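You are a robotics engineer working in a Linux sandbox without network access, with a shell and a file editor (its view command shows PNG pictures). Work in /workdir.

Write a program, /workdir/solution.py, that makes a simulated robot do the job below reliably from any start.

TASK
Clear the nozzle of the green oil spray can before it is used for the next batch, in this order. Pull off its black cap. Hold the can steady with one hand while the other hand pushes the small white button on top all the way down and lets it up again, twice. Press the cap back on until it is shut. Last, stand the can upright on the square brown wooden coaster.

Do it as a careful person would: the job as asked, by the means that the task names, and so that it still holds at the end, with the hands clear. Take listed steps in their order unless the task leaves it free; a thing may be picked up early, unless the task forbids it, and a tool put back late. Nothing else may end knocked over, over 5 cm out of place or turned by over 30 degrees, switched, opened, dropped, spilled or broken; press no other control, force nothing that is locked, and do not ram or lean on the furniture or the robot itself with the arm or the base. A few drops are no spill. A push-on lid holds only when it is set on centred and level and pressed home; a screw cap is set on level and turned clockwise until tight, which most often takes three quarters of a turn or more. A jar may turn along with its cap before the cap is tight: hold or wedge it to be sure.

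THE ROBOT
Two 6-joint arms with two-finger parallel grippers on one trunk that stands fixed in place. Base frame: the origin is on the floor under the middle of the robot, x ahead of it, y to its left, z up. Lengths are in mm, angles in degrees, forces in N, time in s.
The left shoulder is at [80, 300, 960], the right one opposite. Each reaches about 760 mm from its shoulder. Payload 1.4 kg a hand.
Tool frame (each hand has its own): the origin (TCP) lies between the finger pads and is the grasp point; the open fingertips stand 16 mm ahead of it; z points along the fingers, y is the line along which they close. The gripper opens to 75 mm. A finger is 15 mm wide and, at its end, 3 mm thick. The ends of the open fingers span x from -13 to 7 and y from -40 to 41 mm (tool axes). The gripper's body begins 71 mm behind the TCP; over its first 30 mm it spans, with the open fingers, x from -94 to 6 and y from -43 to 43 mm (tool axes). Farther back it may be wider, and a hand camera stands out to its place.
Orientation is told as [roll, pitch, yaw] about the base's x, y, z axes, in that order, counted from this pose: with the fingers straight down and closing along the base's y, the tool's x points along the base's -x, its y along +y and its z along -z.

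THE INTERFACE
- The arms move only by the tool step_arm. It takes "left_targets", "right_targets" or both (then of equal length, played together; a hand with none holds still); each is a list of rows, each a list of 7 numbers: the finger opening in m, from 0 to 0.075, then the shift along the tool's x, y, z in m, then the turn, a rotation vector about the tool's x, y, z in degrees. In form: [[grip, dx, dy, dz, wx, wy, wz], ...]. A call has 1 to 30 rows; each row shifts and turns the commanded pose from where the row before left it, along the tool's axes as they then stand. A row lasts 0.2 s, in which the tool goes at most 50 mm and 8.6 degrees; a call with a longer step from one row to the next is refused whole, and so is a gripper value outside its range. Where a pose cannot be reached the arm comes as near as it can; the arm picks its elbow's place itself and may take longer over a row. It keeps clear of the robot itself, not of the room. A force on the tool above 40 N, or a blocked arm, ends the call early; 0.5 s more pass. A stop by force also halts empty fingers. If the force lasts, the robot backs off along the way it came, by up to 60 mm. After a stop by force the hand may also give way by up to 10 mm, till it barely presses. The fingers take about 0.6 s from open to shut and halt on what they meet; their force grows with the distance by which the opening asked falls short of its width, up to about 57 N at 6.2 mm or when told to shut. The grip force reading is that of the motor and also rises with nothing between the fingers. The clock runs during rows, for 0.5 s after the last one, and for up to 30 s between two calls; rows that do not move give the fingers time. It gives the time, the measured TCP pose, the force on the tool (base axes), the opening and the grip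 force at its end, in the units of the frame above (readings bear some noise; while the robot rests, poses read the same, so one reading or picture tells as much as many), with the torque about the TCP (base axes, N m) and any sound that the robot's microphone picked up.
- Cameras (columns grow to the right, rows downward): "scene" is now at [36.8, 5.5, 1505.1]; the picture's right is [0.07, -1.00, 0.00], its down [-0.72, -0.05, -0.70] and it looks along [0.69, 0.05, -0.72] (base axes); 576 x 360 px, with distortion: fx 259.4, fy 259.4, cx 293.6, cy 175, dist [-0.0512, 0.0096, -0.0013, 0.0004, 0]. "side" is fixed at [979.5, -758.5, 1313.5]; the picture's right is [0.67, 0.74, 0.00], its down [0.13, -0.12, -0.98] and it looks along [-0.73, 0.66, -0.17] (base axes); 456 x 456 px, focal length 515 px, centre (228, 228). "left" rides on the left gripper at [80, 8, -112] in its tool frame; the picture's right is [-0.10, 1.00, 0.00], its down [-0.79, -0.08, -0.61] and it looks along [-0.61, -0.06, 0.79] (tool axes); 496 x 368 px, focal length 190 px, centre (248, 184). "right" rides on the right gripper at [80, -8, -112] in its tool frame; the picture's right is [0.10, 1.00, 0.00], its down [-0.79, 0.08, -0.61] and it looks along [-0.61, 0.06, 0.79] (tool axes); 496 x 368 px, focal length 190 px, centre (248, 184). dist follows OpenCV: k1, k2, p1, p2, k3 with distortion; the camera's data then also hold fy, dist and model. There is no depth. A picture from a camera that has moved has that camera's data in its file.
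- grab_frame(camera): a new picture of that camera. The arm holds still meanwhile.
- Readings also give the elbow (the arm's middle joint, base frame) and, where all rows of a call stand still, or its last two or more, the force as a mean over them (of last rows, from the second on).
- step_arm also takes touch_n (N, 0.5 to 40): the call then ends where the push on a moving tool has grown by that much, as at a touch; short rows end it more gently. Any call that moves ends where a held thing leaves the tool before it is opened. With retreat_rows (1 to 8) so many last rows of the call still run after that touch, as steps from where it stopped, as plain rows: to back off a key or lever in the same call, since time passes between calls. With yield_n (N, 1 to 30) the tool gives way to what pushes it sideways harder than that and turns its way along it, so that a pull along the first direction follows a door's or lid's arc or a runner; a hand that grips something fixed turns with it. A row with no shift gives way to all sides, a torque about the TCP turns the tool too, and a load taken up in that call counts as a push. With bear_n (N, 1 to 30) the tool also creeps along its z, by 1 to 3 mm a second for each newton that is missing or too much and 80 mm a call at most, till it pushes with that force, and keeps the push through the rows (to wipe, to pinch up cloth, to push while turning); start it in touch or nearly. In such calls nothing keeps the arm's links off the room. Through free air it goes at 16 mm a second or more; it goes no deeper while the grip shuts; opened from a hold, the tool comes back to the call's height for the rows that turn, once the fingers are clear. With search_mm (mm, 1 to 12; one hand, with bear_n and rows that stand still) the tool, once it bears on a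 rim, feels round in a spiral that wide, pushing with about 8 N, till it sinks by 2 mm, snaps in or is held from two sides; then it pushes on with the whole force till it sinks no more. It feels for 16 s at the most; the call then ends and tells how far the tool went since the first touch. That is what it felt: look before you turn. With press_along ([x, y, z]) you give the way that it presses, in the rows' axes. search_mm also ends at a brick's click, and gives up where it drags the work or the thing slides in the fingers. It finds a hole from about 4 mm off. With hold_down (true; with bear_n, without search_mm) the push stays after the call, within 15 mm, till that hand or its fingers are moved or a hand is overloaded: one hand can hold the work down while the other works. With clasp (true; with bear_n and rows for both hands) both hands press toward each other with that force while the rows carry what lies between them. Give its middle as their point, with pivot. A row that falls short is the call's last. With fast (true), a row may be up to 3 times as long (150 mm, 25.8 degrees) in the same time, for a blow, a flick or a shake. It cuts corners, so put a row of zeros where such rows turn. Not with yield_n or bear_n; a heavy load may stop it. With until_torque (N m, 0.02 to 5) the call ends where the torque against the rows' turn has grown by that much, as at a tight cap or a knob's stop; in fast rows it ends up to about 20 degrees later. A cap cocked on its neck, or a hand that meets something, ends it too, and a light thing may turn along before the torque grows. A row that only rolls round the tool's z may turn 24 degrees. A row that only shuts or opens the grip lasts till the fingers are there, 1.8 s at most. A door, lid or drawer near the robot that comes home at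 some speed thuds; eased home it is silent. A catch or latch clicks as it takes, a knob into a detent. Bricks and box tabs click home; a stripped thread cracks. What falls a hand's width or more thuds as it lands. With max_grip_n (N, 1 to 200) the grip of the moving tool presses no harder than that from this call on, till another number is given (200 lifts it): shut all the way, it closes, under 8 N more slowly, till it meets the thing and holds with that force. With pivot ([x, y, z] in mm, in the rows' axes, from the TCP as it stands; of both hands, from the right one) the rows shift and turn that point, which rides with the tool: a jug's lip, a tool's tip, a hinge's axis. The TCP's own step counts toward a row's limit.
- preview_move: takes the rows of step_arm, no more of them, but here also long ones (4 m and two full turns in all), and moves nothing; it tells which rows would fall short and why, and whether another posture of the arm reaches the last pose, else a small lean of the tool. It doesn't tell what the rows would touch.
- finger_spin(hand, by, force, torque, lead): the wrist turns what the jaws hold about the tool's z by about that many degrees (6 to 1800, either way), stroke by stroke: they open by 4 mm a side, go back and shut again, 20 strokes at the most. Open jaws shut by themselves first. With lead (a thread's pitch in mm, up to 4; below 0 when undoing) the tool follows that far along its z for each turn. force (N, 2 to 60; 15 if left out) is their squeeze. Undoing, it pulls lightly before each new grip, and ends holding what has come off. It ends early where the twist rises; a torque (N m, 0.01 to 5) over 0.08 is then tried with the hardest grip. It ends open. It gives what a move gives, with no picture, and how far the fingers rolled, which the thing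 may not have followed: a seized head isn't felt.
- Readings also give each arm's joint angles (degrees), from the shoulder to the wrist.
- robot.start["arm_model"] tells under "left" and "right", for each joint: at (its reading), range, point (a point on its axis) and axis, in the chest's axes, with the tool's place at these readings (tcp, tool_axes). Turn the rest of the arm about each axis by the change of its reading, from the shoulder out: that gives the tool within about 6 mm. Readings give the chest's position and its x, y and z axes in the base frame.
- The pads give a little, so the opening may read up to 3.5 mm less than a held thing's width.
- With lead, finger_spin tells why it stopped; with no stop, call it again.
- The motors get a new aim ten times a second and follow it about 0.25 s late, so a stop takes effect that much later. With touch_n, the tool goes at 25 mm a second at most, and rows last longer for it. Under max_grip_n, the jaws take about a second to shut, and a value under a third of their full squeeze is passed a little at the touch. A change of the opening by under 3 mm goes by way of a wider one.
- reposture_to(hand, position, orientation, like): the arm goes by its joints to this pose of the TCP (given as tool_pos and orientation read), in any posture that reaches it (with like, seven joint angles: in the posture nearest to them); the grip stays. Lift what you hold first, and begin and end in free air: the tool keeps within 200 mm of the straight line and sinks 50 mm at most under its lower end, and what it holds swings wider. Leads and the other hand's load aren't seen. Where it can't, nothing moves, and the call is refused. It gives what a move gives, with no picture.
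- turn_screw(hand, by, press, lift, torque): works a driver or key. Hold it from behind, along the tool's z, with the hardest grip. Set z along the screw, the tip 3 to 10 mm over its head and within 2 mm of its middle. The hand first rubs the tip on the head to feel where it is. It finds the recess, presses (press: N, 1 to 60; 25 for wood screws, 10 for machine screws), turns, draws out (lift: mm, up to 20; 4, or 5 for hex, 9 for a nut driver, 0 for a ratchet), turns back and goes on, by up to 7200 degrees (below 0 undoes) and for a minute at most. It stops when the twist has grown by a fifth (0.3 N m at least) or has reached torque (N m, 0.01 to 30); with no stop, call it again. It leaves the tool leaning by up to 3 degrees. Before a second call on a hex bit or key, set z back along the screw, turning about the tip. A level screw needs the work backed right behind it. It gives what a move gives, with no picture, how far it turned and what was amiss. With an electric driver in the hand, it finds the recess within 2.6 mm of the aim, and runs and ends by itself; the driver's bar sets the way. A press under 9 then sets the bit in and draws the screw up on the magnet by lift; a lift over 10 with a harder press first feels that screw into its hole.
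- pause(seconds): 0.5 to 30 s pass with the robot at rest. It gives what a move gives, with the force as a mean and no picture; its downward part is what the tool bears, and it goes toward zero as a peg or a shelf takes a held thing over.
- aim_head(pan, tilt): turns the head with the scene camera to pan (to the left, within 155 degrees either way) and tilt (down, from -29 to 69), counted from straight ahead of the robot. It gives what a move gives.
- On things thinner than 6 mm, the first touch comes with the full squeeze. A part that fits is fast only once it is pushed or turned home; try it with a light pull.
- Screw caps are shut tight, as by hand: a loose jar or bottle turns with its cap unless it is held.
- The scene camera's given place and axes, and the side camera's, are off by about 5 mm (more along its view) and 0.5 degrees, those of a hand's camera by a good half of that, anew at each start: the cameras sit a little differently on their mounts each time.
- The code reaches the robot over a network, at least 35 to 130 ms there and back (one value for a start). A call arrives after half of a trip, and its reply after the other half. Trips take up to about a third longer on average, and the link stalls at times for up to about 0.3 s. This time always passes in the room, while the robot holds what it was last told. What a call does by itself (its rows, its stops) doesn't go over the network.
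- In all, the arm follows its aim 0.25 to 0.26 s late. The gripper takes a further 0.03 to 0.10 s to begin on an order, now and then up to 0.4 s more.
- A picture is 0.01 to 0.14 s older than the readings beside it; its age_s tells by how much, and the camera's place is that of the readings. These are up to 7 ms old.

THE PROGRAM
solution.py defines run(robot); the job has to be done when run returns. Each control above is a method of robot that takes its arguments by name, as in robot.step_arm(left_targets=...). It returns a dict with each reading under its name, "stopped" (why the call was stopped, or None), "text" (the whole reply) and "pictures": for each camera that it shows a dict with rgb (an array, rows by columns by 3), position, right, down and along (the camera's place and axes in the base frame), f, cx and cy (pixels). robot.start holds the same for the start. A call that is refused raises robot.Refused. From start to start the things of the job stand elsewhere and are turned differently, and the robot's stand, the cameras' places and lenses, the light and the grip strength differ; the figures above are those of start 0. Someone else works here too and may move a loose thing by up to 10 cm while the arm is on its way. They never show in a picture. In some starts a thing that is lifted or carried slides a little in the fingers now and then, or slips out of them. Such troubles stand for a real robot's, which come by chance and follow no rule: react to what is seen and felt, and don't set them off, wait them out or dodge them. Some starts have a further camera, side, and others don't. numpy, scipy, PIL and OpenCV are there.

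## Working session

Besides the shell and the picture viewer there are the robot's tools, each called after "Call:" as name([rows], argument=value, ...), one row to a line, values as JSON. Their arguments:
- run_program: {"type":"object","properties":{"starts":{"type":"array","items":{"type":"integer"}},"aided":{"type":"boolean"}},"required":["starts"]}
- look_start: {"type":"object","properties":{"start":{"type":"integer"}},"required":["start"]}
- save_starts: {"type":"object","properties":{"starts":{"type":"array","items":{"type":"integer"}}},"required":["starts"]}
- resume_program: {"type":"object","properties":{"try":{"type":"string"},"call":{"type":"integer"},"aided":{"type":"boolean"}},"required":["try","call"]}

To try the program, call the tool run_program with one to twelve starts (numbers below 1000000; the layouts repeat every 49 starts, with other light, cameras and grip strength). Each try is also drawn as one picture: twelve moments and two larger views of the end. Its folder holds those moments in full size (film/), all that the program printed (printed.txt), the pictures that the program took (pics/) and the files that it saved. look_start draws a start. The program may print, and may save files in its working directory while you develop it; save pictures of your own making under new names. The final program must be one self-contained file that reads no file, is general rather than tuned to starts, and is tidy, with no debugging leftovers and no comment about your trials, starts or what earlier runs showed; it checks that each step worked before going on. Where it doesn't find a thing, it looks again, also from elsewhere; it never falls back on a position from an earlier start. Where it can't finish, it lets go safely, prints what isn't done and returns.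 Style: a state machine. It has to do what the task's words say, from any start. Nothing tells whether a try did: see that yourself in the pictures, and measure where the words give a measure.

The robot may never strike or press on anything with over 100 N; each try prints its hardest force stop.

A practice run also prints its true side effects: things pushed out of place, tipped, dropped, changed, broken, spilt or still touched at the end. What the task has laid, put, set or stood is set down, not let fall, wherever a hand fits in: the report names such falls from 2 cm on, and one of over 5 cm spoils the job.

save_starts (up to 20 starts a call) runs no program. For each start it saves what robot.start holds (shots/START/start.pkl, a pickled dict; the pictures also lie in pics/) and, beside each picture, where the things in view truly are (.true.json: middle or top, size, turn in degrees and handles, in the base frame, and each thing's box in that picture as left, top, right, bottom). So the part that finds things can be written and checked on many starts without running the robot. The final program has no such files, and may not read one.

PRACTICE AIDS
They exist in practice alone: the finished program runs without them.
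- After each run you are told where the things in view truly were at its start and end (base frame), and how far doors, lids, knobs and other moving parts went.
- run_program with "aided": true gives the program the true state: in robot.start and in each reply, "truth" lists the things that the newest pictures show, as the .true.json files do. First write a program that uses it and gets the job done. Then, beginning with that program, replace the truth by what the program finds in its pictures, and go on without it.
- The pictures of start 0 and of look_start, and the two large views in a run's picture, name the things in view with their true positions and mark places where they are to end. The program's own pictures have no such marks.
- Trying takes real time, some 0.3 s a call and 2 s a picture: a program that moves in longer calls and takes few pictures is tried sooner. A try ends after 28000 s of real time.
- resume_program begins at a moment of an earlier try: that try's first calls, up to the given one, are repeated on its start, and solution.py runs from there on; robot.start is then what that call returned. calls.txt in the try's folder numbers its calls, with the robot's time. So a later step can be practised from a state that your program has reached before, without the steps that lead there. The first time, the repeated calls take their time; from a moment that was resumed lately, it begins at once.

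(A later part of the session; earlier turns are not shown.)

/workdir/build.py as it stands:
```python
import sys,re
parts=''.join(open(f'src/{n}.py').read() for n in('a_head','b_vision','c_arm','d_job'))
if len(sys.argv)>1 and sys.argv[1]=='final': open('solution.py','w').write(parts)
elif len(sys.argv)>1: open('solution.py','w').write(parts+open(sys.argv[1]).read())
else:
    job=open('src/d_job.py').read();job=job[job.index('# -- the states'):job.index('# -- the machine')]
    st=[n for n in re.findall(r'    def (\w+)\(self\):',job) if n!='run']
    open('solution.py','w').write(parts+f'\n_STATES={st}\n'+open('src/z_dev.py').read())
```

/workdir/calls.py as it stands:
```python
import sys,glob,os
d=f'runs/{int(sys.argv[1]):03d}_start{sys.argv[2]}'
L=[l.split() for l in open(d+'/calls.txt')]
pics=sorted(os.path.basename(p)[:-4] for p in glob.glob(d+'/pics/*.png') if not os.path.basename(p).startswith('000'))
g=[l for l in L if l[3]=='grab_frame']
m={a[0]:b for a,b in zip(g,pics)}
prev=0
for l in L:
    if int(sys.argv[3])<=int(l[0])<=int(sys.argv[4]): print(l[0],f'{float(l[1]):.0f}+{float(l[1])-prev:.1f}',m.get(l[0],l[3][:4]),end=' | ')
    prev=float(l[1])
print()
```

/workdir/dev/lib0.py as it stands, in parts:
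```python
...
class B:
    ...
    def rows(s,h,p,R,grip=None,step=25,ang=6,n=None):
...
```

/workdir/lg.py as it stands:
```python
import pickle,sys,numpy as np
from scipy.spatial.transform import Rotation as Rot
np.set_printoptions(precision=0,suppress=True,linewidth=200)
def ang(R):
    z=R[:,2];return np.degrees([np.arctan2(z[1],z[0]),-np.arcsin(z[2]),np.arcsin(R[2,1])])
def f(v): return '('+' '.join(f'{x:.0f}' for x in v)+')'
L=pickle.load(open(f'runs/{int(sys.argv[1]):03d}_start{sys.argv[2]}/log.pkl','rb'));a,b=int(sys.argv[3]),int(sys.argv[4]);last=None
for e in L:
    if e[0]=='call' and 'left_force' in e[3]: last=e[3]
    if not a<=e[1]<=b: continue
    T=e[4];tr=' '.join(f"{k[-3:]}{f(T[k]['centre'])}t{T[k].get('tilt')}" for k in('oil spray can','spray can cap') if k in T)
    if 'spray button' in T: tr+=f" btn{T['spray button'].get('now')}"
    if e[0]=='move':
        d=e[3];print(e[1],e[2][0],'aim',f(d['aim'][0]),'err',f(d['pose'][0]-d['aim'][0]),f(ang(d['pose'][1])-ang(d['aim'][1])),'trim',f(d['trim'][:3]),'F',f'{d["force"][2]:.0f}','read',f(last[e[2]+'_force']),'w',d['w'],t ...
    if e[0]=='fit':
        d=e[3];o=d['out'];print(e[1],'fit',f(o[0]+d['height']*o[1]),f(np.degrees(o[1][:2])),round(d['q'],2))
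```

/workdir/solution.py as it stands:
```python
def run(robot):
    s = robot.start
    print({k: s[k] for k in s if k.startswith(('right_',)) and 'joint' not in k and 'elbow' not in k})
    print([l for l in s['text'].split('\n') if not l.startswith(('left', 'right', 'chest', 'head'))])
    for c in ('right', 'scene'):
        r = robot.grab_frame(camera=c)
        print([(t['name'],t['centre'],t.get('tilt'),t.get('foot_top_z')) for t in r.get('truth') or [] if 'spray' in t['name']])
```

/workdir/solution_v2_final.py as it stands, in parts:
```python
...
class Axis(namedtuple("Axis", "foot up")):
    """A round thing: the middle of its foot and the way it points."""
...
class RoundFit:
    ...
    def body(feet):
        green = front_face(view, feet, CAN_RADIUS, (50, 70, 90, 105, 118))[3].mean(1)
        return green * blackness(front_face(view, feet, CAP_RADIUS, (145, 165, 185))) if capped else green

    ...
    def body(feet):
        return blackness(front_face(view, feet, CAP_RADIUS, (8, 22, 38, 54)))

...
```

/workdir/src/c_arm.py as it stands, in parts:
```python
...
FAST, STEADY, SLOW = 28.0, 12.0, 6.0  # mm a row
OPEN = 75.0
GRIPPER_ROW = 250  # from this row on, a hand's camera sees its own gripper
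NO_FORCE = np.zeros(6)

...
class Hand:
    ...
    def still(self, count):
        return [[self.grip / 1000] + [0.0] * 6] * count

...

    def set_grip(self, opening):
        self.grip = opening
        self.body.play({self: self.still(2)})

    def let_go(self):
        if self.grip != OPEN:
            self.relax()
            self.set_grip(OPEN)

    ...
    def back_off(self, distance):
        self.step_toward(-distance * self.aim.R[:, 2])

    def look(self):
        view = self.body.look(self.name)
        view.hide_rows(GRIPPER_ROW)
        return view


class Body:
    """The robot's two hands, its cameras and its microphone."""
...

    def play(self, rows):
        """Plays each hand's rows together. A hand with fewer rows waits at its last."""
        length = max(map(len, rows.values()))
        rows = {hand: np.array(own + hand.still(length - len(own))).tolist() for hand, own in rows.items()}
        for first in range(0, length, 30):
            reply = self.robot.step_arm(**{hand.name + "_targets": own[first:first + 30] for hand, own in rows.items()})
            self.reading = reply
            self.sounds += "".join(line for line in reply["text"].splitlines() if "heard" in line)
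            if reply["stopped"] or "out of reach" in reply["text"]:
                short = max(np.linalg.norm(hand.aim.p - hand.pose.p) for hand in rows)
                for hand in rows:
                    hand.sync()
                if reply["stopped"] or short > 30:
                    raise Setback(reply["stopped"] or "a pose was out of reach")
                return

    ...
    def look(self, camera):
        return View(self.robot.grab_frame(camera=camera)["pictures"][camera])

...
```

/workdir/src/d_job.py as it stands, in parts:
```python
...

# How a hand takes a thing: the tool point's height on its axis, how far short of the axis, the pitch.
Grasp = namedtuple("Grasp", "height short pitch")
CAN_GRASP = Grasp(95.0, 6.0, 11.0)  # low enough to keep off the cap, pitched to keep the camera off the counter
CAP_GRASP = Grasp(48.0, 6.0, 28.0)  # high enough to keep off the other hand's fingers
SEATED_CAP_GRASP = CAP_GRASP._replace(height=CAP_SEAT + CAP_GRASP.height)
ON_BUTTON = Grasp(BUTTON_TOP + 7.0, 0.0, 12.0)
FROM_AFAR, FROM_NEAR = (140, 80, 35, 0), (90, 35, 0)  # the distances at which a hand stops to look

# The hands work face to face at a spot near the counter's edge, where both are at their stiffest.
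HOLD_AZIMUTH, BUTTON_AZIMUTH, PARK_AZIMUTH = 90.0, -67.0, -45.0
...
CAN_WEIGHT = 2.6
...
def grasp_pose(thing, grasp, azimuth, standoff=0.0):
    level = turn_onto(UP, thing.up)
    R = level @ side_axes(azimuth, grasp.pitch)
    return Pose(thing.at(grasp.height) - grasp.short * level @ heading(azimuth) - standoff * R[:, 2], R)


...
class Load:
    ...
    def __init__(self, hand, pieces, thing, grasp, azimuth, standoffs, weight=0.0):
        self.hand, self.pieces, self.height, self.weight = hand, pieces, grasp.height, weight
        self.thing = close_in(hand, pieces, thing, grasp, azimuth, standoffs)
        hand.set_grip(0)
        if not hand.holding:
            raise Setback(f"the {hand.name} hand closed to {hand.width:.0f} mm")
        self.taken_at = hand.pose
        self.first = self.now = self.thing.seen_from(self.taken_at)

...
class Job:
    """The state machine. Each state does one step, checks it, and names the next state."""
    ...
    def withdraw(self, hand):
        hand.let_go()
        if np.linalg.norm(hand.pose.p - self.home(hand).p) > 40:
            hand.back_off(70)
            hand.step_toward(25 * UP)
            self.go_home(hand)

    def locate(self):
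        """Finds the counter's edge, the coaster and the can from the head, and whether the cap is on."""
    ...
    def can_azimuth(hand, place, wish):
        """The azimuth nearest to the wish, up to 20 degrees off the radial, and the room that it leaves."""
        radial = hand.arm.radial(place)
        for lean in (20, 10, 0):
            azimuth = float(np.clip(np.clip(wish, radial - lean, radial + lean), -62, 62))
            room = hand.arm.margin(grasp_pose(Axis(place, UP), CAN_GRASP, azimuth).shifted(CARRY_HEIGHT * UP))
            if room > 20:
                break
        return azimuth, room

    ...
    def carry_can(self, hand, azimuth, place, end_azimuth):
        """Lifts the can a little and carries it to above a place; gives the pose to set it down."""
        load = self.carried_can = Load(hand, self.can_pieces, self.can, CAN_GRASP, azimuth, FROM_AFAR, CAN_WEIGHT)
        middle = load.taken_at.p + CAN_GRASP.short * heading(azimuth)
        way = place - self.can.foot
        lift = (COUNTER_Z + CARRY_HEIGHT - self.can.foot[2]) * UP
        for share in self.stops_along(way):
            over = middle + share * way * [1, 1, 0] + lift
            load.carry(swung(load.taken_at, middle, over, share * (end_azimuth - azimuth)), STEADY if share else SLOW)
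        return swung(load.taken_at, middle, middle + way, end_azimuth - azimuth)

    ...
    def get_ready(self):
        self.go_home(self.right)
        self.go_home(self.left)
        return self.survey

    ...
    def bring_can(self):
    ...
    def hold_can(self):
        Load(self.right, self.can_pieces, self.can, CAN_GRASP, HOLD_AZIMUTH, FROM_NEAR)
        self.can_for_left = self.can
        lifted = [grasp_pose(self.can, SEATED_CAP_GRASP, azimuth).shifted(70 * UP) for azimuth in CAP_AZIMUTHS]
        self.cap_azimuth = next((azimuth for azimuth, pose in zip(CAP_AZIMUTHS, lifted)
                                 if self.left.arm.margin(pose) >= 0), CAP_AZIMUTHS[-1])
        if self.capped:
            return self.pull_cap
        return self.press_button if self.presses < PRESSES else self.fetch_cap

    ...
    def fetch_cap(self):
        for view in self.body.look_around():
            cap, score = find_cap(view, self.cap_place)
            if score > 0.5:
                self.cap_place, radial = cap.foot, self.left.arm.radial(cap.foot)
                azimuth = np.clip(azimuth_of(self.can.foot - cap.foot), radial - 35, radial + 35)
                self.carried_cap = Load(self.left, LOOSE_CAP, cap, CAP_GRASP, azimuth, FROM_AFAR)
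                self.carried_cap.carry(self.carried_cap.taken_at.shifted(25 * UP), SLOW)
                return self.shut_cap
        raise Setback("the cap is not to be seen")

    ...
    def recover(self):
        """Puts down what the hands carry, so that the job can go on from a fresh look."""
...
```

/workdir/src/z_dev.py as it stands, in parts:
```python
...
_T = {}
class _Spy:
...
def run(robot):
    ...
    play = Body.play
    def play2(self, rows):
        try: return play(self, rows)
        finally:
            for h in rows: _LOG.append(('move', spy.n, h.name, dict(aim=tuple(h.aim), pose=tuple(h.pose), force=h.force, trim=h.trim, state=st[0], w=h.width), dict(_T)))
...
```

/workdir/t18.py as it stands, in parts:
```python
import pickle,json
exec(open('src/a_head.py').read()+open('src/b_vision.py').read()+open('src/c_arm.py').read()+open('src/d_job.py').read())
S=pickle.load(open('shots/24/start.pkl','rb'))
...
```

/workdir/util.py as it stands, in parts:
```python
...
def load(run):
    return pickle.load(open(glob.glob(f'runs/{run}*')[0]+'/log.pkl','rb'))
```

View /workdir/v/a.png

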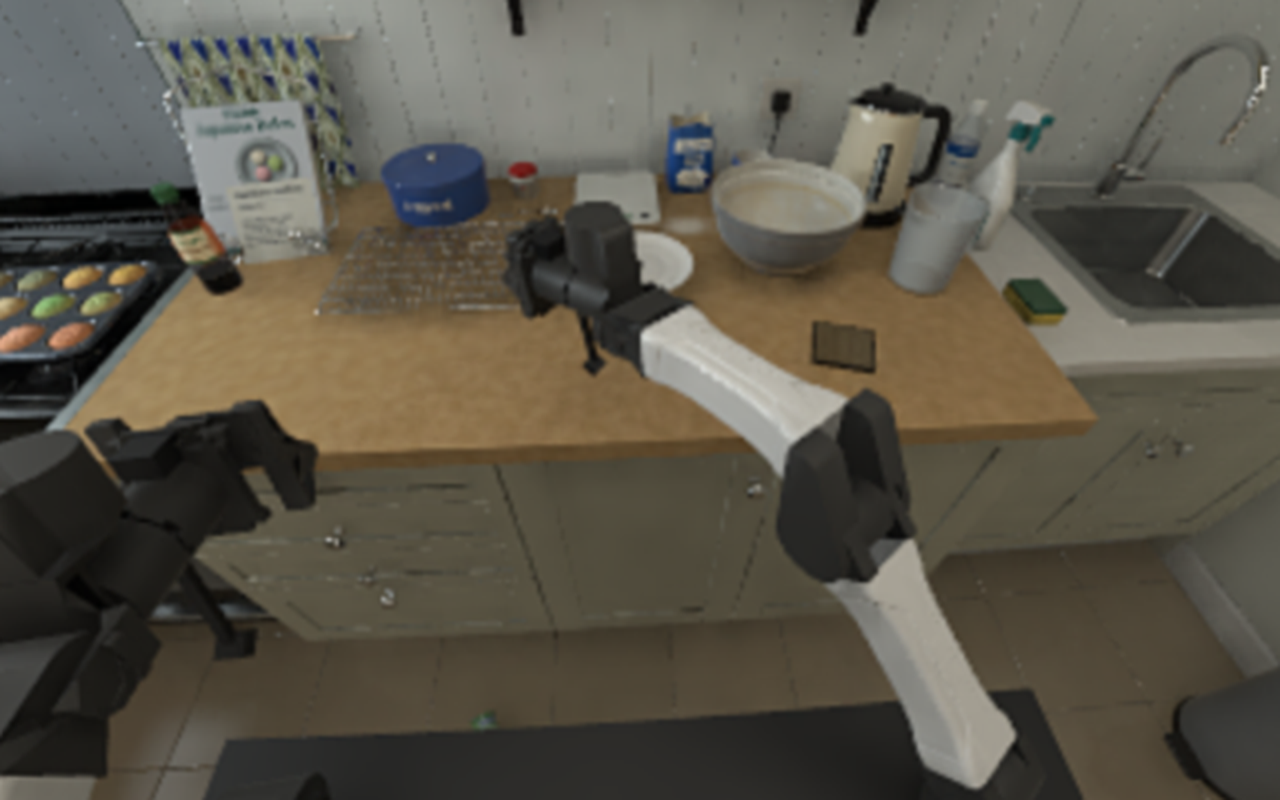

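```bash
cd /workdir && cat runs/021_start2/printed.txt | cut -c1-200; grep -n -B8 -A6 "left the tool" runs/021_start2/dev.txt | cut -c1-260 | head -40
```

```text
#92 pull_cap Setback: stopped in row 12 (left hand): the held thing left the tool; the commanded pose is now the measured one
#125 pull_cap Setback: the left hand does not see what it is after
#157 pull_cap Setback: the left hand does not see what it is after
#178 pull_cap Setback: the left hand does not see what it is after
#208 press_button Setback: the left hand does not see what it is after
#236 pull_cap Setback: the left hand does not see what it is after
#268 press_button Setback: the left hand does not see what it is after
#300 pull_cap Setback: the left hand does not see what it is after
#325 pull_cap Setback: the left hand does not see what it is after
Not done: pressing the button twice, shutting the cap, standing the can on the coaster
16-  #65 fit right [ 408.2  114.3 1047.9] d [ 0.1 -0.1  0.1] lean [-2.1 -0.2] q 0.55
17-#66 t=72 pull_cap ay can[416, 109, 1016]t0 an cap[416, 109, 1105]t0 oaster[511, -225, 944]t0
18-  #68 fit left [ 432.2   87.5 1104.6] d [ 24.2 -12.5 -11.4] lean [ 0.7 -7.8] q 0.58
19-  #72 fit left [ 424.2   97.9 1112.9] d [-8.  10.5  8.3] lean [-0.9 -4. ] q 0.60
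20-  #77 fit left [ 421.3   98.6 1114.4] d [-3.   0.6  1.6] lean [-1.3 -3.3] q 0.62
21-  #82 fit left [ 417.2   99.4 1114.8] d [-4.1  0.9  0.4] lean [-1.6 -2.7] q 0.63
22-  #87 fit left [ 411.5  101.6 1115.7] d [-5.6  2.1  0.9] lean [-1.2 -3.1] q 0.63
23-  #91 None ['heard: pop']
24:  #92 stopped in row 12 (left hand): the held thing left the tool; the commanded pose is now the measured one ['stopped in row 12 (left hand): the held thing left the tool; the commanded pose is now the measured one']
25:  SETBACK stopped in row 12 (left hand): the held thing left the tool; the commanded pose is now the measured one
26-#92 t=100 recover ay can[402, 114, 1017]t1 an cap[411, 132, 1099]t30 oaster[511, -225, 944]t0
27-#94 t=102 let_go ay can[402, 114, 1017]t1 an cap[411, 132, 1099]t30 oaster[511, -225, 944]t0
28-#104 t=120 survey ay can[400, 115, 1016]t0 an cap[409, 133, 1098]t29 oaster[511, -225, 944]t0
29-#105 t=120 hold_can ay can[400, 115, 1016]t0 an cap[409, 133, 1098]t29 oaster[511, -225, 944]t0
30-  #107 fit right [ 392.6  122.3 1047.2] d [-4.4 15.8 11.2] lean [-2.3  0.4] q 0.45
31-  #111 fit right [ 392.1  123.1 1049.9] d [-0.6  0.8  2.7] lean [-1.8  0.5] q 0.48
```

```bash
cd /workdir && python lg.py 28 118 214 224 | cut -c1-200; echo; python lg.py 28 123 180 188 | cut -c1-200; echo; python lg.py 20 24 28 35 | cut -c1-200
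```

```text
214 fit (521 99 1034) (-0 -0) 0.65
215 r aim (518 95 1036) err (-0 1 1) (0 -0 0) trim (-1 -0 8) F 0 read (3 2 0) w 55.4 can(513 97 1016)t1 cap(514 97 1105)t1 btn-0.0
216 r aim (518 96 1060) err (0 0 1) (0 -1 0) trim (-1 -0 8) F 3 read (-1 0 -4) w 55.4 can(513 98 1039)t1 cap(513 96 1127)t1 btn-0.0
217 fit (522 97 1058) (-1 -2) 0.53
218 r aim (518 96 1060) err (0 0 1) (0 -1 0) trim (-1 -0 8) F 3 read (-0 -1 -5) w 55.4 can(513 98 1039)t1 cap(513 96 1128)t1 btn-0.0
219 r aim (524 2 1060) err (1 5 21) (0 -4 0) trim (-1 -0 8) F 3 read (4 4 -1) w 56.5 can(523 16 1017)t3 cap(522 12 1106)t3 btn-0.0
220 fit (536 13 1073) (-0 -2) 0.47
221 r aim (524 2 1060) err (1 5 21) (0 -4 0) trim (-1 -0 8) F 3 read (4 3 0) w 56.5 can(523 16 1017)t3 cap(522 12 1106)t3 btn-0.0
222 r aim (524 2 1060) err (1 5 20) (1 -4 0) trim (-2 -5 -11) F 3 read (-2 -2 -3) w 56.5 can(523 15 1017)t3 cap(521 11 1106)t3 btn-0.0
223 r aim (524 2 1060) err (1 4 19) (1 -4 0) trim (-3 -9 -29) F 3 read (1 1 2) w 56.5 can(523 15 1017)t3 cap(521 11 1106)t3 btn-0.0
224 r aim (525 6 1033) err (3 2 46) (-0 -6 -0) trim (-3 -9 -29) F 3 read (-2 -0 6) w 56.5 can(529 17 1018)t5 cap(524 12 1106)t5 btn-0.0

180 r aim (429 100 1023) err (-0 2 2) (-0 -0 0) trim (-2 0 7) F 0 read (4 6 -0) w 74.9 can(418 107 1016)t0 cap(418 107 1104)t0 btn-0.0
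181 r aim (429 100 1023) err (-1 1 0) (-0 -0 0) trim (-2 -2 5) F 0 read (5 6 0) w 74.9 can(418 107 1016)t0 cap(418 107 1104)t0 btn-0.0
182 fit (434 104 1022) (6 -1) 0.57
183 r aim (429 100 1023) err (-1 0 0) (-0 -0 0) trim (-2 -2 5) F 0 read (3 3 0) w 55.2 can(417 108 1016)t0 cap(417 109 1105)t0 btn-0.0
184 r aim (428 100 1047) err (-1 -0 8) (0 -2 1) trim (-2 -2 5) F 3 read (-3 -5 -5) w 56.2 can(417 109 1017)t1 cap(418 108 1105)t1 btn-0.0
185 fit (430 107 1022) (7 -2) 0.56
186 r aim (431 98 1078) err (-1 0 -1) (0 -0 1) trim (-2 -2 5) F 3 read (1 0 -4) w 56.2 can(419 108 1038)t1 cap(419 107 1126)t1 btn-0.0
187 fit (433 105 1044) (6 -2) 0.57
188 r aim (431 98 1078) err (-2 1 -1) (0 -0 1) trim (-2 -2 5) F 3 read (-1 -3 -6) w 56.2 can(419 109 1038)t1 cap(419 107 1127)t1 btn-0.0

28 r aim (603 60 1054) err (-1 1 -5) (0 0 0) trim (-3 -0 9) F 0 read (-0 1 -2) w 75.0 can(609 57 1016)t0 cap(609 57 1104)t0
29 r aim (603 60 1054) err (-1 0 -1) (0 0 0) trim (-2 -1 13) F 0 read (-2 0 -2) w 75.0 can(609 57 1016)t0 cap(609 57 1104)t0
30 r aim (603 60 1054) err (0 0 0) (0 0 0) trim (-1 -2 15) F 0 read (-2 -0 -3) w 75.0 can(609 57 1016)t0 cap(609 57 1104)t0
31 r aim (603 60 1054) err (0 -0 1) (0 0 0) trim (-1 -2 15) F 0 read (1 1 0) w 54.9 can(608 57 1016)t0 cap(608 58 1105)t0
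32 r aim (604 60 1078) err (-0 -0 6) (0 -1 -0) trim (-1 -2 15) F 3 read (4 3 -2) w 56.4 can(605 57 1027)t3 cap(609 58 1115)t3
33 fit (605 63 1067) (1 -1) 0.52
34 r aim (602 59 1094) err (1 1 12) (0 -1 -1) trim (-1 -2 15) F 3 read (5 4 -1) w 56.4 can(610 59 1048)t2 cap(608 58 1137)t2
35 fit (606 64 1087) (-3 -4) 0.51
```

```bash
cd /workdir && python build.py
```

```text
(no output)
```

Call:
run_program(starts=[315,118,123,24], aided=true)

```text
start 315: the program ran to its end; ended at 266 s after 222 calls; force stops 0; side effects: none; picture: runs/039_start315/film.png
truly, at the start (base frame, mm): oil spray can middle [615.0, 145.0, 1016.0], turned 96.0 degrees; wooden coaster middle [631.0, -333.0, 944.0], turned 73.0 degrees; spray can cap middle [615.0, 145.0, 1104.0], turned 96.0 degrees; right baking cupboard door middle [518.0, -446.0, 525.0], turned to 0.0 degrees (shut 0.0, open 108.0)
truly, at the end (base frame, mm): oil spray can middle [633.0, -328.0, 1025.0], turned 119.0 degrees; wooden coaster middle [631.0, -333.0, 944.0], turned 73.0 degrees; spray can cap middle [633.0, -328.0, 1113.0], turned 114.0 degrees
truly, parts that move: right baking cupboard door turns from 0 (shut) to 108 (open) degrees: 0 at the start, 0 to 0 on the way, 0 at the end; top drawer slides from 0 (shut) to 615 (open) mm: 0 at the start, 0 to 0 on the way, 0 at the end; spray button slides from 0 (shut) to 3 (open) mm: -0 at the start, -0 to 3 on the way, -0 at the end; kettle switch turns from 0 (shut) to 14 (open) degrees: 0 at the start, 0 to 0 on the way, 0 at the end
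#26 bring_can slid [32.6 -0.8 -1.8] 4
Done.

start 118: the program ran to its end; ended at 299 s after 241 calls; force stops 0; side effects: none; picture: runs/039_start118/film.png
truly, at the start (base frame, mm): oil spray can middle [636.0, 211.0, 1016.0], turned 9.0 degrees; wooden coaster middle [535.0, -186.0, 944.0], turned 12.0 degrees; spray can cap middle [636.0, 211.0, 1104.0], turned 9.0 degrees; right baking cupboard door middle [518.0, -346.0, 525.0], turned to 0.0 degrees (shut 0.0, open 108.0)
truly, at the end (base frame, mm): oil spray can middle [530.0, -188.0, 1025.0], turned 8.0 degrees; wooden coaster middle [535.0, -186.0, 944.0], turned 12.0 degrees; spray can cap middle [530.0, -188.0, 1113.0], turned 6.0 degrees
truly, parts that move: right baking cupboard door turns from 0 (shut) to 108 (open) degrees: 0 at the start, 0 to 0 on the way, 0 at the end; spray button slides from 0 (shut) to 3 (open) mm: -0 at the start, -0 to 2.4 on the way, -0 at the end
Done.

start 123: the program ran to its end; ended at 319 s after 288 calls; force stops 0; side effects: none; picture: runs/039_start123/film.png
truly, at the start (base frame, mm): oil spray can middle [553.0, -64.0, 1016.0], turned -51.0 degrees; wooden coaster middle [482.0, -274.0, 944.0], turned -151.0 degrees
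truly, at the end (base frame, mm): oil spray can middle [484.0, -277.0, 1025.0], turned -27.0 degrees; wooden coaster middle [483.0, -274.0, 944.0], turned -150.0 degrees; spray can cap middle [484.0, -277.0, 1113.0], turned -22.0 degrees
truly, parts that move: kitchen scale tare button slides from 0 (shut) to 2 (open) mm: -0 at the start, -0 to -0 on the way, -0 at the end; spray button slides from 0 (shut) to 3 (open) mm: -0 at the start, -0 to 2.6 on the way, -0 at the end; top drawer slides from 0 (shut) to 615 (open) mm: 0 at the start, 0 to 0 on the way, 0 at the end
#208 stand_can slid [17.6  2.2  0.7] 3
#210 stand_can slid [-13.    0.3  -4.2] 1
#271 stand_can slid [18.1  2.8  3. ] 1
Done.

start 24: the program ran to its end; ended at 272 s after 237 calls; force stops 0; side effects: none; picture: runs/039_start24/film.png
truly, at the start (base frame, mm): oil spray can middle [609.0, 57.0, 1016.0], turned 15.0 degrees; wooden coaster middle [643.0, -84.0, 944.0], turned -179.0 degrees; spray can cap middle [609.0, 57.0, 1104.0], turned 15.0 degrees; right baking cupboard door middle [568.0, -396.0, 525.0], turned to 0.0 degrees (shut 0.0, open 108.0)
truly, at the end (base frame, mm): oil spray can middle [638.0, -79.0, 1025.0], turned 36.0 degrees; wooden coaster middle [643.0, -84.0, 944.0], turned -179.0 degrees; spray can cap middle [638.0, -79.0, 1113.0], turned 31.0 degrees
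truly, parts that move: right baking cupboard door turns from 0 (shut) to 108 (open) degrees: 0 at the start, 0 to 0 on the way, 0 at the end; spray button slides from 0 (shut) to 3 (open) mm: -0 at the start, -0 to 2.4 on the way, -0 at the end
Done.
```

```bash
cd /workdir && python lg.py 39 315 21 34 | cut -c1-200; echo; python lg.py 39 123 203 216 | cut -c1-200; echo; python lg.py 39 123 266 276 | cut -c1-200; python calls.py 39 315 20 32
```

```text
21 r aim (613 142 1042) err (0 0 2) (-0 0 -0) trim (-0 -1 18) F 0 read (-6 -4 -3) w 74.9 can(615 145 1016)t0 cap(615 145 1104)t0
22 r aim (613 142 1042) err (0 0 2) (0 0 -0) trim (-1 -1 17) F 0 read (0 0 -2) w 74.9 can(615 145 1016)t0 cap(615 145 1104)t0
23 fit (618 146 1044) (-1 -3) 0.68
24 r aim (613 142 1042) err (0 -0 3) (0 -0 -0) trim (-1 -1 17) F 0 read (5 3 0) w 55.0 can(615 145 1016)t0 cap(616 144 1105)t0
25 r aim (613 142 1068) err (0 0 15) (-0 -2 -0) trim (-1 -1 17) F 3 read (4 3 -3) w 56.2 can(613 140 1021)t1 cap(612 141 1110)t1
26 fit (616 142 1050) (-0 -1) 0.63
27 r aim (616 145 1100) err (-2 -2 32) (-0 -3 -1) trim (-1 -1 17) F 3 read (-7 -6 -6) w 56.2 can(617 144 1072)t5 cap(611 140 1160)t5
28 fit (618 144 1098) (-5 -4) 0.59
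29 r aim (616 145 1100) err (-2 -2 32) (-0 -3 -1) trim (-1 -1 17) F 3 read (-8 -5 -5) w 56.2 can(617 144 1072)t5 cap(611 140 1160)t5
30 r aim (616 145 1100) err (0 0 3) (0 -0 0) trim (1 2 -12) F 3 read (-3 -3 -2) w 56.2 can(617 146 1043)t2 cap(614 144 1131)t2
31 r aim (616 145 1100) err (-0 1 -3) (0 0 0) trim (1 2 -15) F 3 read (10 6 1) w 56.2 can(616 146 1036)t2 cap(615 144 1124)t2
32 r aim (516 100 1100) err (2 4 -19) (0 1 1) trim (1 2 -15) F 3 read (-2 0 -5) w 56.2 can(515 106 1021)t1 cap(517 105 1109)t1
33 fit (517 103 1044) (2 -1) 0.62
34 r aim (516 100 1100) err (2 4 -19) (0 1 1) trim (1 2 -15) F 3 read (3 3 -3) w 56.2 can(515 106 1021)t1 cap(517 105 1109)t1

203 r aim (429 89 1023) err (-0 -2 5) (-0 -1 0) trim (1 -1 2) F 0 read (-3 -3 -1) w 75.0 can(415 95 1016)t0 cap(415 95 1104)t0 btn-0.0
204 r aim (429 89 1023) err (1 0 1) (0 0 0) trim (2 1 -2) F 0 read (-4 -5 -2) w 75.0 can(415 95 1016)t0 cap(415 95 1104)t0 btn-0.0
205 fit (436 91 1024) (9 -0) 0.57
206 r aim (429 89 1023) err (1 0 1) (0 0 0) trim (2 1 -2) F 0 read (-2 -1 0) w 54.9 can(415 97 1016)t0 cap(415 97 1105)t0 btn-0.0
207 r aim (430 89 1048) err (1 3 -6) (0 1 0) trim (2 1 -2) F 3 read (-2 -1 -4) w 54.9 can(416 100 1033)t1 cap(417 101 1121)t1 btn-0.0
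208 fit (431 95 1025) (7 -1) 0.35
209 r aim (438 89 1064) err (1 1 5) (0 -1 0) trim (2 1 -2) F 3 read (-4 -4 -4) w 54.9 can(422 99 1060)t2 cap(426 99 1149)t2 btn-0.0
210 fit (438 92 1066) (9 -1) 0.44
211 r aim (436 89 1050) err (2 1 8) (0 -0 0) trim (2 1 -2) F 3 read (1 2 0) w 54.9 can(422 99 1049)t3 cap(426 100 1137)t3 btn-0.0
212 fit (438 93 1054) (9 -0) 0.43
213 r aim (436 89 1050) err (2 1 7) (1 -0 0) trim (2 1 -2) F 3 read (-0 0 0) w 54.9 can(422 99 1049)t3 cap(426 100 1137)t3 btn-0.0
214 r aim (436 89 1050) err (0 1 -1) (0 -0 0) trim (-0 -0 -9) F 3 read (-4 -5 -3) w 54.9 can(421 97 1041)t3 cap(426 99 1129)t3 btn-0.0
215 r aim (456 -19 1050) err (1 3 -10) (-0 1 0) trim (-0 -0 -9) F 3 read (6 5 1) w 54.9 can(443 -10 1033)t4 cap(448 -7 1121)t4 btn-0.0
216 fit (458 -14 1038) (10 -1) 0.42

266 r aim (501 -287 1038) err (-1 0 -7) (0 1 0) trim (-1 0 -2) F 3 read (1 -1 -5) w 55.0 can(490 -285 1031)t1 cap(491 -285 1120)t1 btn-0.0
267 r aim (501 -287 1038) err (1 -0 3) (-0 -1 -0) trim (-1 -0 4) F 3 read (1 -1 -3) w 56.4 can(492 -286 1025)t1 cap(492 -285 1114)t1 btn-0.0
268 r aim (501 -287 1038) err (1 -1 4) (-0 -1 -0) trim (-1 -0 1) F 3 read (0 -0 -3) w 55.1 can(492 -286 1025)t1 cap(492 -285 1114)t1 btn-0.0
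269 r aim (501 -287 1038) err (1 0 4) (-0 -1 0) trim (-2 1 -2) F 3 read (-1 1 -2) w 55.1 can(492 -286 1025)t1 cap(492 -285 1114)t1 btn-0.0
270 r aim (492 -275 1038) err (3 0 4) (0 -0 -0) trim (-2 1 -2) F 3 read (4 -0 -2) w 55.1 can(485 -274 1025)t1 cap(486 -273 1114)t1 btn-0.0
271 fit (498 -271 1025) (7 -5) 0.49
272 r aim (496 -279 1056) err (-2 2 -3) (0 1 -0) trim (-2 1 -2) F 3 read (-2 0 -5) w 55.1 can(483 -274 1036)t2 cap(487 -275 1125)t2 btn-0.0
273 fit (496 -274 1037) (9 -6) 0.5
274 r aim (496 -279 1056) err (-2 2 -3) (0 1 -0) trim (-2 1 -2) F 3 read (-2 1 -4) w 55.1 can(483 -275 1036)t2 cap(487 -275 1125)t2 btn-0.0
275 r aim (496 -279 1056) err (-1 1 -2) (0 1 -0) trim (-1 -1 0) F 3 read (0 1 -1) w 55.1 can(484 -276 1037)t2 cap(487 -276 1126)t2 btn-0.0
20 28+1.1 step | 21 30+1.2 step | 22 30+0.8 step | 23 30+0.0 028_right | 24 32+2.0 step | 25 34+2.0 step | 26 35+0.1 031_right | 27 37+2.4 step | 28 37+0.1 034_right | 29 39+1.5 step | 30 40+1.5 step | 31 41+0.9 step | 32 44+2.5 step | 
```

```bash
cd /workdir && cat > t30.py <<'E'
import pickle,sys,glob
for f,a,b in (('039_start123',264,270),('039_start315',23,30),('028_start118',217,222),('028_start123',182,187),('020_start24',30,35)):
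    L=pickle.load(open(f'runs/{f}/log.pkl','rb'));print(f)
    for e in L:
        if e[0]=='call' and a<=e[1]<=b and 'right_finger_force' in e[3]:
            r=e[3];c=e[4]['oil spray can'];print('  ',e[1],e[2][:4],r['t'],r['right_gripper_width'],r['right_finger_force'],r['right_tool_pos'],c['centre'],c['tilt'],c.get('yaw'))
E
python t30.py
```

```text
039_start123
   264 step 297.7 55.0 54.1 [500.2, -286.3, 1031.4] [490.0, -285.0, 1031.0] 1 -26.0
   266 step 299.2 55.0 53.9 [500.2, -286.3, 1031.6] [490.0, -285.0, 1031.0] 1 -26.0
   267 step 300.1 56.4 0.3 [501.8, -286.7, 1041.6] [492.0, -286.0, 1025.0] 1 -27.0
   268 step 301.4 55.1 54.1 [501.8, -287.3, 1041.9] [492.0, -286.0, 1025.0] 1 -27.0
   269 step 302.1 55.1 53.6 [501.7, -286.3, 1042.0] [492.0, -286.0, 1025.0] 1 -27.0
   270 step 303.1 55.1 53.4 [495.1, -274.3, 1041.8] [485.0, -274.0, 1025.0] 1 -27.0
039_start315
   24 step 32.5 55.0 56.1 [613.4, 141.8, 1044.7] [615.0, 145.0, 1016.0] 0 96.0
   25 step 34.5 56.2 55.6 [613.5, 142.0, 1082.4] [613.0, 140.0, 1021.0] 1 99.0
   27 step 37.0 56.2 55.5 [613.9, 142.7, 1131.7] [617.0, 144.0, 1072.0] 5 99.0
   29 step 38.6 56.2 55.3 [613.9, 142.7, 1131.8] [617.0, 144.0, 1072.0] 5 99.0
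   30 step 40.1 56.2 55.7 [615.9, 145.2, 1103.0] [617.0, 146.0, 1043.0] 2 100.0
028_start118
   218 step 274.2 55.4 51.4 [518.3, 95.7, 1061.6] [513.0, 98.0, 1039.0] 1 2.0
   219 step 276.5 56.5 50.8 [525.3, 6.9, 1081.4] [523.0, 16.0, 1017.0] 3 2.0
   221 step 278.1 56.5 50.6 [525.3, 6.8, 1081.3] [523.0, 16.0, 1017.0] 3 2.0
   222 step 279.5 56.5 50.6 [525.4, 6.1, 1080.4] [523.0, 15.0, 1017.0] 3 2.0
028_start123
   183 step 223.0 55.2 54.4 [428.2, 100.2, 1023.6] [417.0, 108.0, 1016.0] 0 -22.0
   184 step 224.5 56.2 53.8 [427.6, 100.0, 1055.0] [417.0, 109.0, 1017.0] 1 -20.0
   186 step 227.1 56.2 54.1 [429.6, 98.1, 1076.5] [419.0, 108.0, 1038.0] 1 -20.0
020_start24
   30 step 34.5 75.0 0.0 [603.3, 60.3, 1054.8] [609.0, 57.0, 1016.0] 0 15.0
   31 step 35.7 54.9 51.7 [603.5, 60.0, 1055.0] [608.0, 57.0, 1016.0] 0 14.0
   32 step 37.1 56.4 51.8 [603.0, 59.6, 1084.0] [605.0, 57.0, 1027.0] 3 11.0
   34 step 39.0 56.4 52.3 [603.5, 60.4, 1105.5] [610.0, 59.0, 1048.0] 2 11.0
```

```bash
cd /workdir && rm -rf src_v2 && cp -r src src_v2 && python - <<'E'
import re
p='src/c_arm.py';s=open(p).read()
s=s.replace('''OPEN = 75.0
''','''OPEN = 75.0
FULL_SQUEEZE = 200.0
''')
s=s.replace('''    def set_grip(self, opening):
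        self.grip = opening
        self.body.play({self: self.still(2)})
''','''    def set_grip(self, opening, squeeze=FULL_SQUEEZE):
        self.grip = opening
        self.body.play({self: self.still(2)}, max_grip_n=squeeze)
''')
s=s.replace('''    def play(self, rows):
''','''    def play(self, rows, **options):
''')
s=s.replace('''            reply = self.robot.step_arm(**{hand.name + "_targets": own[first:first + 30] for hand, own in rows.items()})
            self.reading = reply
''','''            targets = {hand.name + "_targets": own[first:first + 30] for hand, own in rows.items()}
            self.reading = reply = self.robot.step_arm(**targets, **options)
''')
open(p,'w').write(s)
p='src/d_job.py';s=open(p).read()
s=s.replace('''# How a hand takes a thing: the tool point's height on its axis, how far short of the axis, the pitch.
Grasp = namedtuple("Grasp", "height short pitch")
CAN_GRASP = Grasp(95.0, 6.0, 11.0)  # low enough to keep off the cap, pitched to keep the camera off the counter
''','''# How a hand takes a thing: the tool point's height on its axis, how far short of the axis, the pitch, the force.
Grasp = namedtuple("Grasp", "height short pitch squeeze", defaults=[FULL_SQUEEZE])
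HOLD_GRASP = Grasp(95.0, 6.0, 11.0)  # low enough to keep off the cap, pitched to keep the camera off the counter
CARRY_GRASP = Grasp(105.0, -10.0, 11.0, 18.0)  # deep and gentle, so that a can that slides stays between the fingers
''')
s=s.replace('''FROM_AFAR, FROM_NEAR = (140, 80, 35, 0), (90, 35, 0)  # the distances at which a hand stops to look
''','''
# The distances from a grasp at which a hand stops to look.
TO_CARRY, TO_FETCH, FROM_NEAR = (156, 96, 50, 0), (140, 80, 35, 0), (90, 35, 0)
''')
s=s.replace("        hand.set_grip(0)\n        if not hand.holding","        hand.set_grip(0, grasp.squeeze)\n        if not hand.holding")
s=s.replace("grasp_pose(Axis(place, UP), CAN_GRASP, azimuth)","grasp_pose(Axis(place, UP), CARRY_GRASP, azimuth)")
s=s.replace("self.can, CAN_GRASP, azimuth, FROM_AFAR, CAN_WEIGHT)","self.can, CARRY_GRASP, azimuth, TO_CARRY, CAN_WEIGHT)")
s=s.replace("CAN_GRASP.short * heading","CARRY_GRASP.short * heading")
s=s.replace("self.can, CAN_GRASP, HOLD_AZIMUTH","self.can, HOLD_GRASP, HOLD_AZIMUTH")
s=s.replace("azimuth, FROM_AFAR)","azimuth, TO_FETCH)")
s=s.replace("hand.back_off(70)","hand.back_off(85)")
open(p,'w').write(s)
p='src/z_dev.py';s=open(p).read()
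s=s.replace("def play2(self, rows):\n        try: return play(self, rows)","def play2(self, rows, **k):\n        try: return play(self, rows, **k)")
open(p,'w').write(s)
E
grep -n "CAN_GRASP\|FROM_AFAR" src/*.py; cat dev/spoof.py | head -30
cat > dev/drop.py <<'E'

# ---- test: carry the can to and fro, opening the fingers for a moment now and then
import random as _random
_play1 = Body.play
_JOB = []
_rng = _random.Random()
def _play3(self, rows, **k):
    job = _JOB[0]
    if job.carried_can is not None and job.carried_can.hand.grip == 0 and job.armed and not k:
        h = job.carried_can.hand
        if h in rows and len(rows[h]) >= 4 and _rng.random() < 0.4:
            job.armed = False
            own = [list(r) for r in rows[h]]
            n = _rng.choice([2, 3, 4]); a = _rng.randrange(1 if len(own) > 5 else 0, max(2, len(own) - n))
            own += h.still(max(0, a + n + 3 - len(own)))
            for i in range(a, a + n): own[i] = [0.0595] + own[i][1:]
            way = np.sum([r[1:4] for r in own[a:a + n + 1]], 0) * 1000
            try: return _play1(self, {h: own})
            finally:
                t = _T['oil spray can']
                print('release', n, 'rows, way', way.round(), '-> w', h.width, 'can z', t['centre'][2], 'tilt', t['tilt'])
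    return _play1(self, rows, **k)
Body.play = _play3
def _jrun(self):
    _JOB[:] = [self]; self.armed = False
    self.get_ready(); self.locate()
    for i in range(6):
        self.armed = True
        try:
            self.locate()
            (self.stand_can if i % 2 else self.far)()
        except Setback as e:
            print('setback', e)
            try: self.recover(); self.let_go()
            except Setback as e: print('setback again', e)
        if _T['oil spray can']['tilt'] > 30: print('TOPPLED'); return
def _far(self):
    self.bring_can(); self.withdraw(self.right)
Job.far = _far
Job.run = _jrun
E
python build.py && cat dev/drop.py >> solution.py && python -m py_compile solution.py
```

```text
# fakes "moved after the look" by shifting what the head found, once each
_loc=Job.locate;_n=[0];_fc=find_cap;_m=[0]
import os
_S=int(os.getcwd().split('start')[-1]) if 'start' in os.getcwd() else 0
_rng=np.random.default_rng()
def _sh():
    v=_rng.uniform(35,100)*heading(_rng.uniform(0,360));return v
def _loc2(self):
    _loc(self);_n[0]+=1
    if _n[0]==1:
        v=_sh();print('fake can',v);self.can=Axis(self.can.foot+v,UP)
    elif self.shut and not hasattr(self,'_f'):
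        self._f=1;v=_sh();v[0]=abs(v[0]);print('fake coaster',v);self.coaster=self.coaster+v
Job.locate=_loc2
def find_cap(view,near):
    a,q=_fc(view,near);_m[0]+=1
    if _m[0]==1:
        v=_sh();v[1]=abs(v[1]);print('fake cap',v);a=Axis(a.foot+v,UP)
    return a,q
```

Call:
run_program(starts=[315,303,302,314], aided=true)

```text
start 315: the program ran to its end; ended at 229 s after 187 calls; force stops 0; side effects: oil spray tipped; oil spray/cap on the floor; picture: runs/040_start315/film.png
truly, at the start (base frame, mm): oil spray can middle [615.0, 145.0, 1016.0], turned 96.0 degrees; wooden coaster middle [631.0, -333.0, 944.0], turned 73.0 degrees; spray can cap middle [615.0, 145.0, 1104.0], turned 96.0 degrees; right baking cupboard door middle [518.0, -446.0, 525.0], turned to 0.0 degrees (shut 0.0, open 108.0)
truly, at the end (base frame, mm): oil spray can middle [477.0, -22.0, 968.0], turned 152.0 degrees; spray button middle [438.0, -97.0, 967.0], slid to -0.0 (shut 0.0, open 3.0); wooden coaster middle [631.0, -333.0, 944.0], turned 73.0 degrees
truly, parts that move: right baking cupboard door turns from 0 (shut) to 108 (open) degrees: 0 at the start, 0 to 0 on the way, 0 at the end; kettle switch turns from 0 (shut) to 14 (open) degrees: 0 at the start, 0 to 0 on the way, 0 at the end; spray button slides from 0 (shut) to 3 (open) mm: -0 at the start, -0 to -0 on the way, -0 at the end
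release 3 rows, way [-46.   4.  -4.] -> w 54.6 can z 1016.0 tilt 0
#63 stand_can slid [33.7 -1.  -2.4] 3
release 3 rows, way [-0. 45.  3.] -> w 55.4 can z 1026.0 tilt 2
#121 bring_can slid [33.2 -2.2  1.9] 4
#178 stand_can setback the right hand does not see what it is after
TOPPLED

start 303: the program ran to its end; ended at 405 s after 339 calls; force stops 0; side effects: none; picture: runs/040_start303/film.png
truly, at the start (base frame, mm): oil spray can middle [673.0, 70.0, 1016.0], turned -31.0 degrees; wooden coaster middle [546.0, -200.0, 944.0], turned 68.0 degrees; right baking cupboard door middle [518.0, -346.0, 525.0], turned to 0.0 degrees (shut 0.0, open 108.0)
truly, at the end (base frame, mm): oil spray can middle [535.0, -196.0, 1025.0], turned 30.0 degrees; wooden coaster middle [546.0, -200.0, 944.0], turned 68.0 degrees; spray can cap middle [535.0, -196.0, 1113.0], turned 30.0 degrees
truly, parts that move: right baking cupboard door turns from 0 (shut) to 108 (open) degrees: 0 at the start, 0 to 0 on the way, 0 at the end
release 2 rows, way [  6. -12. -42.] -> w 56.5 can z 1018.0 tilt 5
#28 bring_can slid [54.7  3.8 31.5] 0
release 3 rows, way [-52.  -0.  -5.] -> w 55.5 can z 1016.0 tilt 0
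#68 stand_can slid [39.4 -0.4  6.5] 4
release 4 rows, way [-7. 37. 24.] -> w 55.5 can z 1024.0 tilt 7
#128 bring_can slid [28.3 -0.7 -5.3] 3
#136 bring_can slid [ 4.1  0.7 -1.8] 9
release 3 rows, way [-50.  -1.  -5.] -> w 55.5 can z 1016.0 tilt 0
#183 stand_can slid [42.  -1.5  8. ] 4
release 4 rows, way [-6. 31. 22.] -> w 57.0 can z 1023.0 tilt 13
#251 bring_can slid [29.4 -0.7  8. ] 4
#253 bring_can slid [1.5 0.9 0.7] 8
release 3 rows, way [  4. -56. -25.] -> w 55.5 can z 1018.0 tilt 4
#314 stand_can slid [54.4  1.4  8. ] 3

start 302: the program ran to its end; ended at 60 s after 40 calls; force stops 0; side effects: oil spray tipped; oil spray on the floor; oil spray/cap on the floor; oil spray was dropped, not set down; picture: runs/040_start302/film.png
truly, at the start (base frame, mm): oil spray can middle [595.0, 150.0, 1016.0], turned -14.0 degrees; wooden coaster middle [660.0, -148.0, 944.0], turned 46.0 degrees; spray can cap middle [595.0, 150.0, 1104.0], turned -14.0 degrees; right baking cupboard door middle [518.0, -346.0, 525.0], turned to 0.0 degrees (shut 0.0, open 108.0)
truly, at the end (base frame, mm): oil spray can middle [453.0, 586.0, 28.0], turned -55.0 degrees; wooden coaster middle [660.0, -148.0, 944.0], turned 46.0 degrees
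truly, parts that move: right baking cupboard door turns from 0 (shut) to 108 (open) degrees: 0 at the start, 0 to 0 on the way, 0 at the end; kitchen scale tare button slides from 0 (shut) to 2 (open) mm: -0 at the start, -0 to -0 on the way, -0 at the end
release 3 rows, way [17. -0.  2.] -> w 0.0 can z 29.0 tilt 89
#33 bring_can setback the right hand does not get to its place
TOPPLED

start 314: the program ran to its end; ended at 371 s after 316 calls; force stops 0; side effects: none; picture: runs/040_start314/film.png
truly, at the start (base frame, mm): oil spray can middle [636.0, 211.0, 1016.0], turned 9.0 degrees; wooden coaster middle [535.0, -186.0, 944.0], turned 12.0 degrees; spray can cap middle [636.0, 211.0, 1104.0], turned 9.0 degrees; right baking cupboard door middle [518.0, -346.0, 525.0], turned to 0.0 degrees (shut 0.0, open 108.0)
truly, at the end (base frame, mm): oil spray can middle [532.0, -184.0, 1025.0], turned 108.0 degrees; wooden coaster middle [535.0, -186.0, 944.0], turned 12.0 degrees; spray can cap middle [532.0, -184.0, 1113.0], turned 108.0 degrees
truly, parts that move: right baking cupboard door turns from 0 (shut) to 108 (open) degrees: 0 at the start, 0 to 0 on the way, 0 at the end
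release 3 rows, way [-54.   3.  -3.] -> w 55.7 can z 1017.0 tilt 1
#28 bring_can slid [36.6 -2.4  0.6] 3
release 2 rows, way [-47.   3.  -4.] -> w 55.2 can z 1017.0 tilt 1
#74 stand_can slid [24.1 -1.6  3.7] 4
#79 stand_can slid [50.3 -0.2  3. ] 2
release 2 rows, way [-5. 27. 27.] -> w 55.4 can z 1018.0 tilt 4
#136 bring_can slid [41.  -1.1 -3.7] 6
release 4 rows, way [  7. -66. -39.] -> w 57.4 can z 1018.0 tilt 5
#180 stand_can slid [50.4 -2.2 15. ] 4
#190 stand_can slid [-8.3  2.4 13.5] 1
release 2 rows, way [-4. 34. 19.] -> w 55.4 can z 1025.0 tilt 2
#235 bring_can slid [24.  -0.6  4.7] 2
release 4 rows, way [  6. -52. -30.] -> w 56.0 can z 1016.0 tilt 1
#293 stand_can slid [39.8 -2.2 13.1] 4
```

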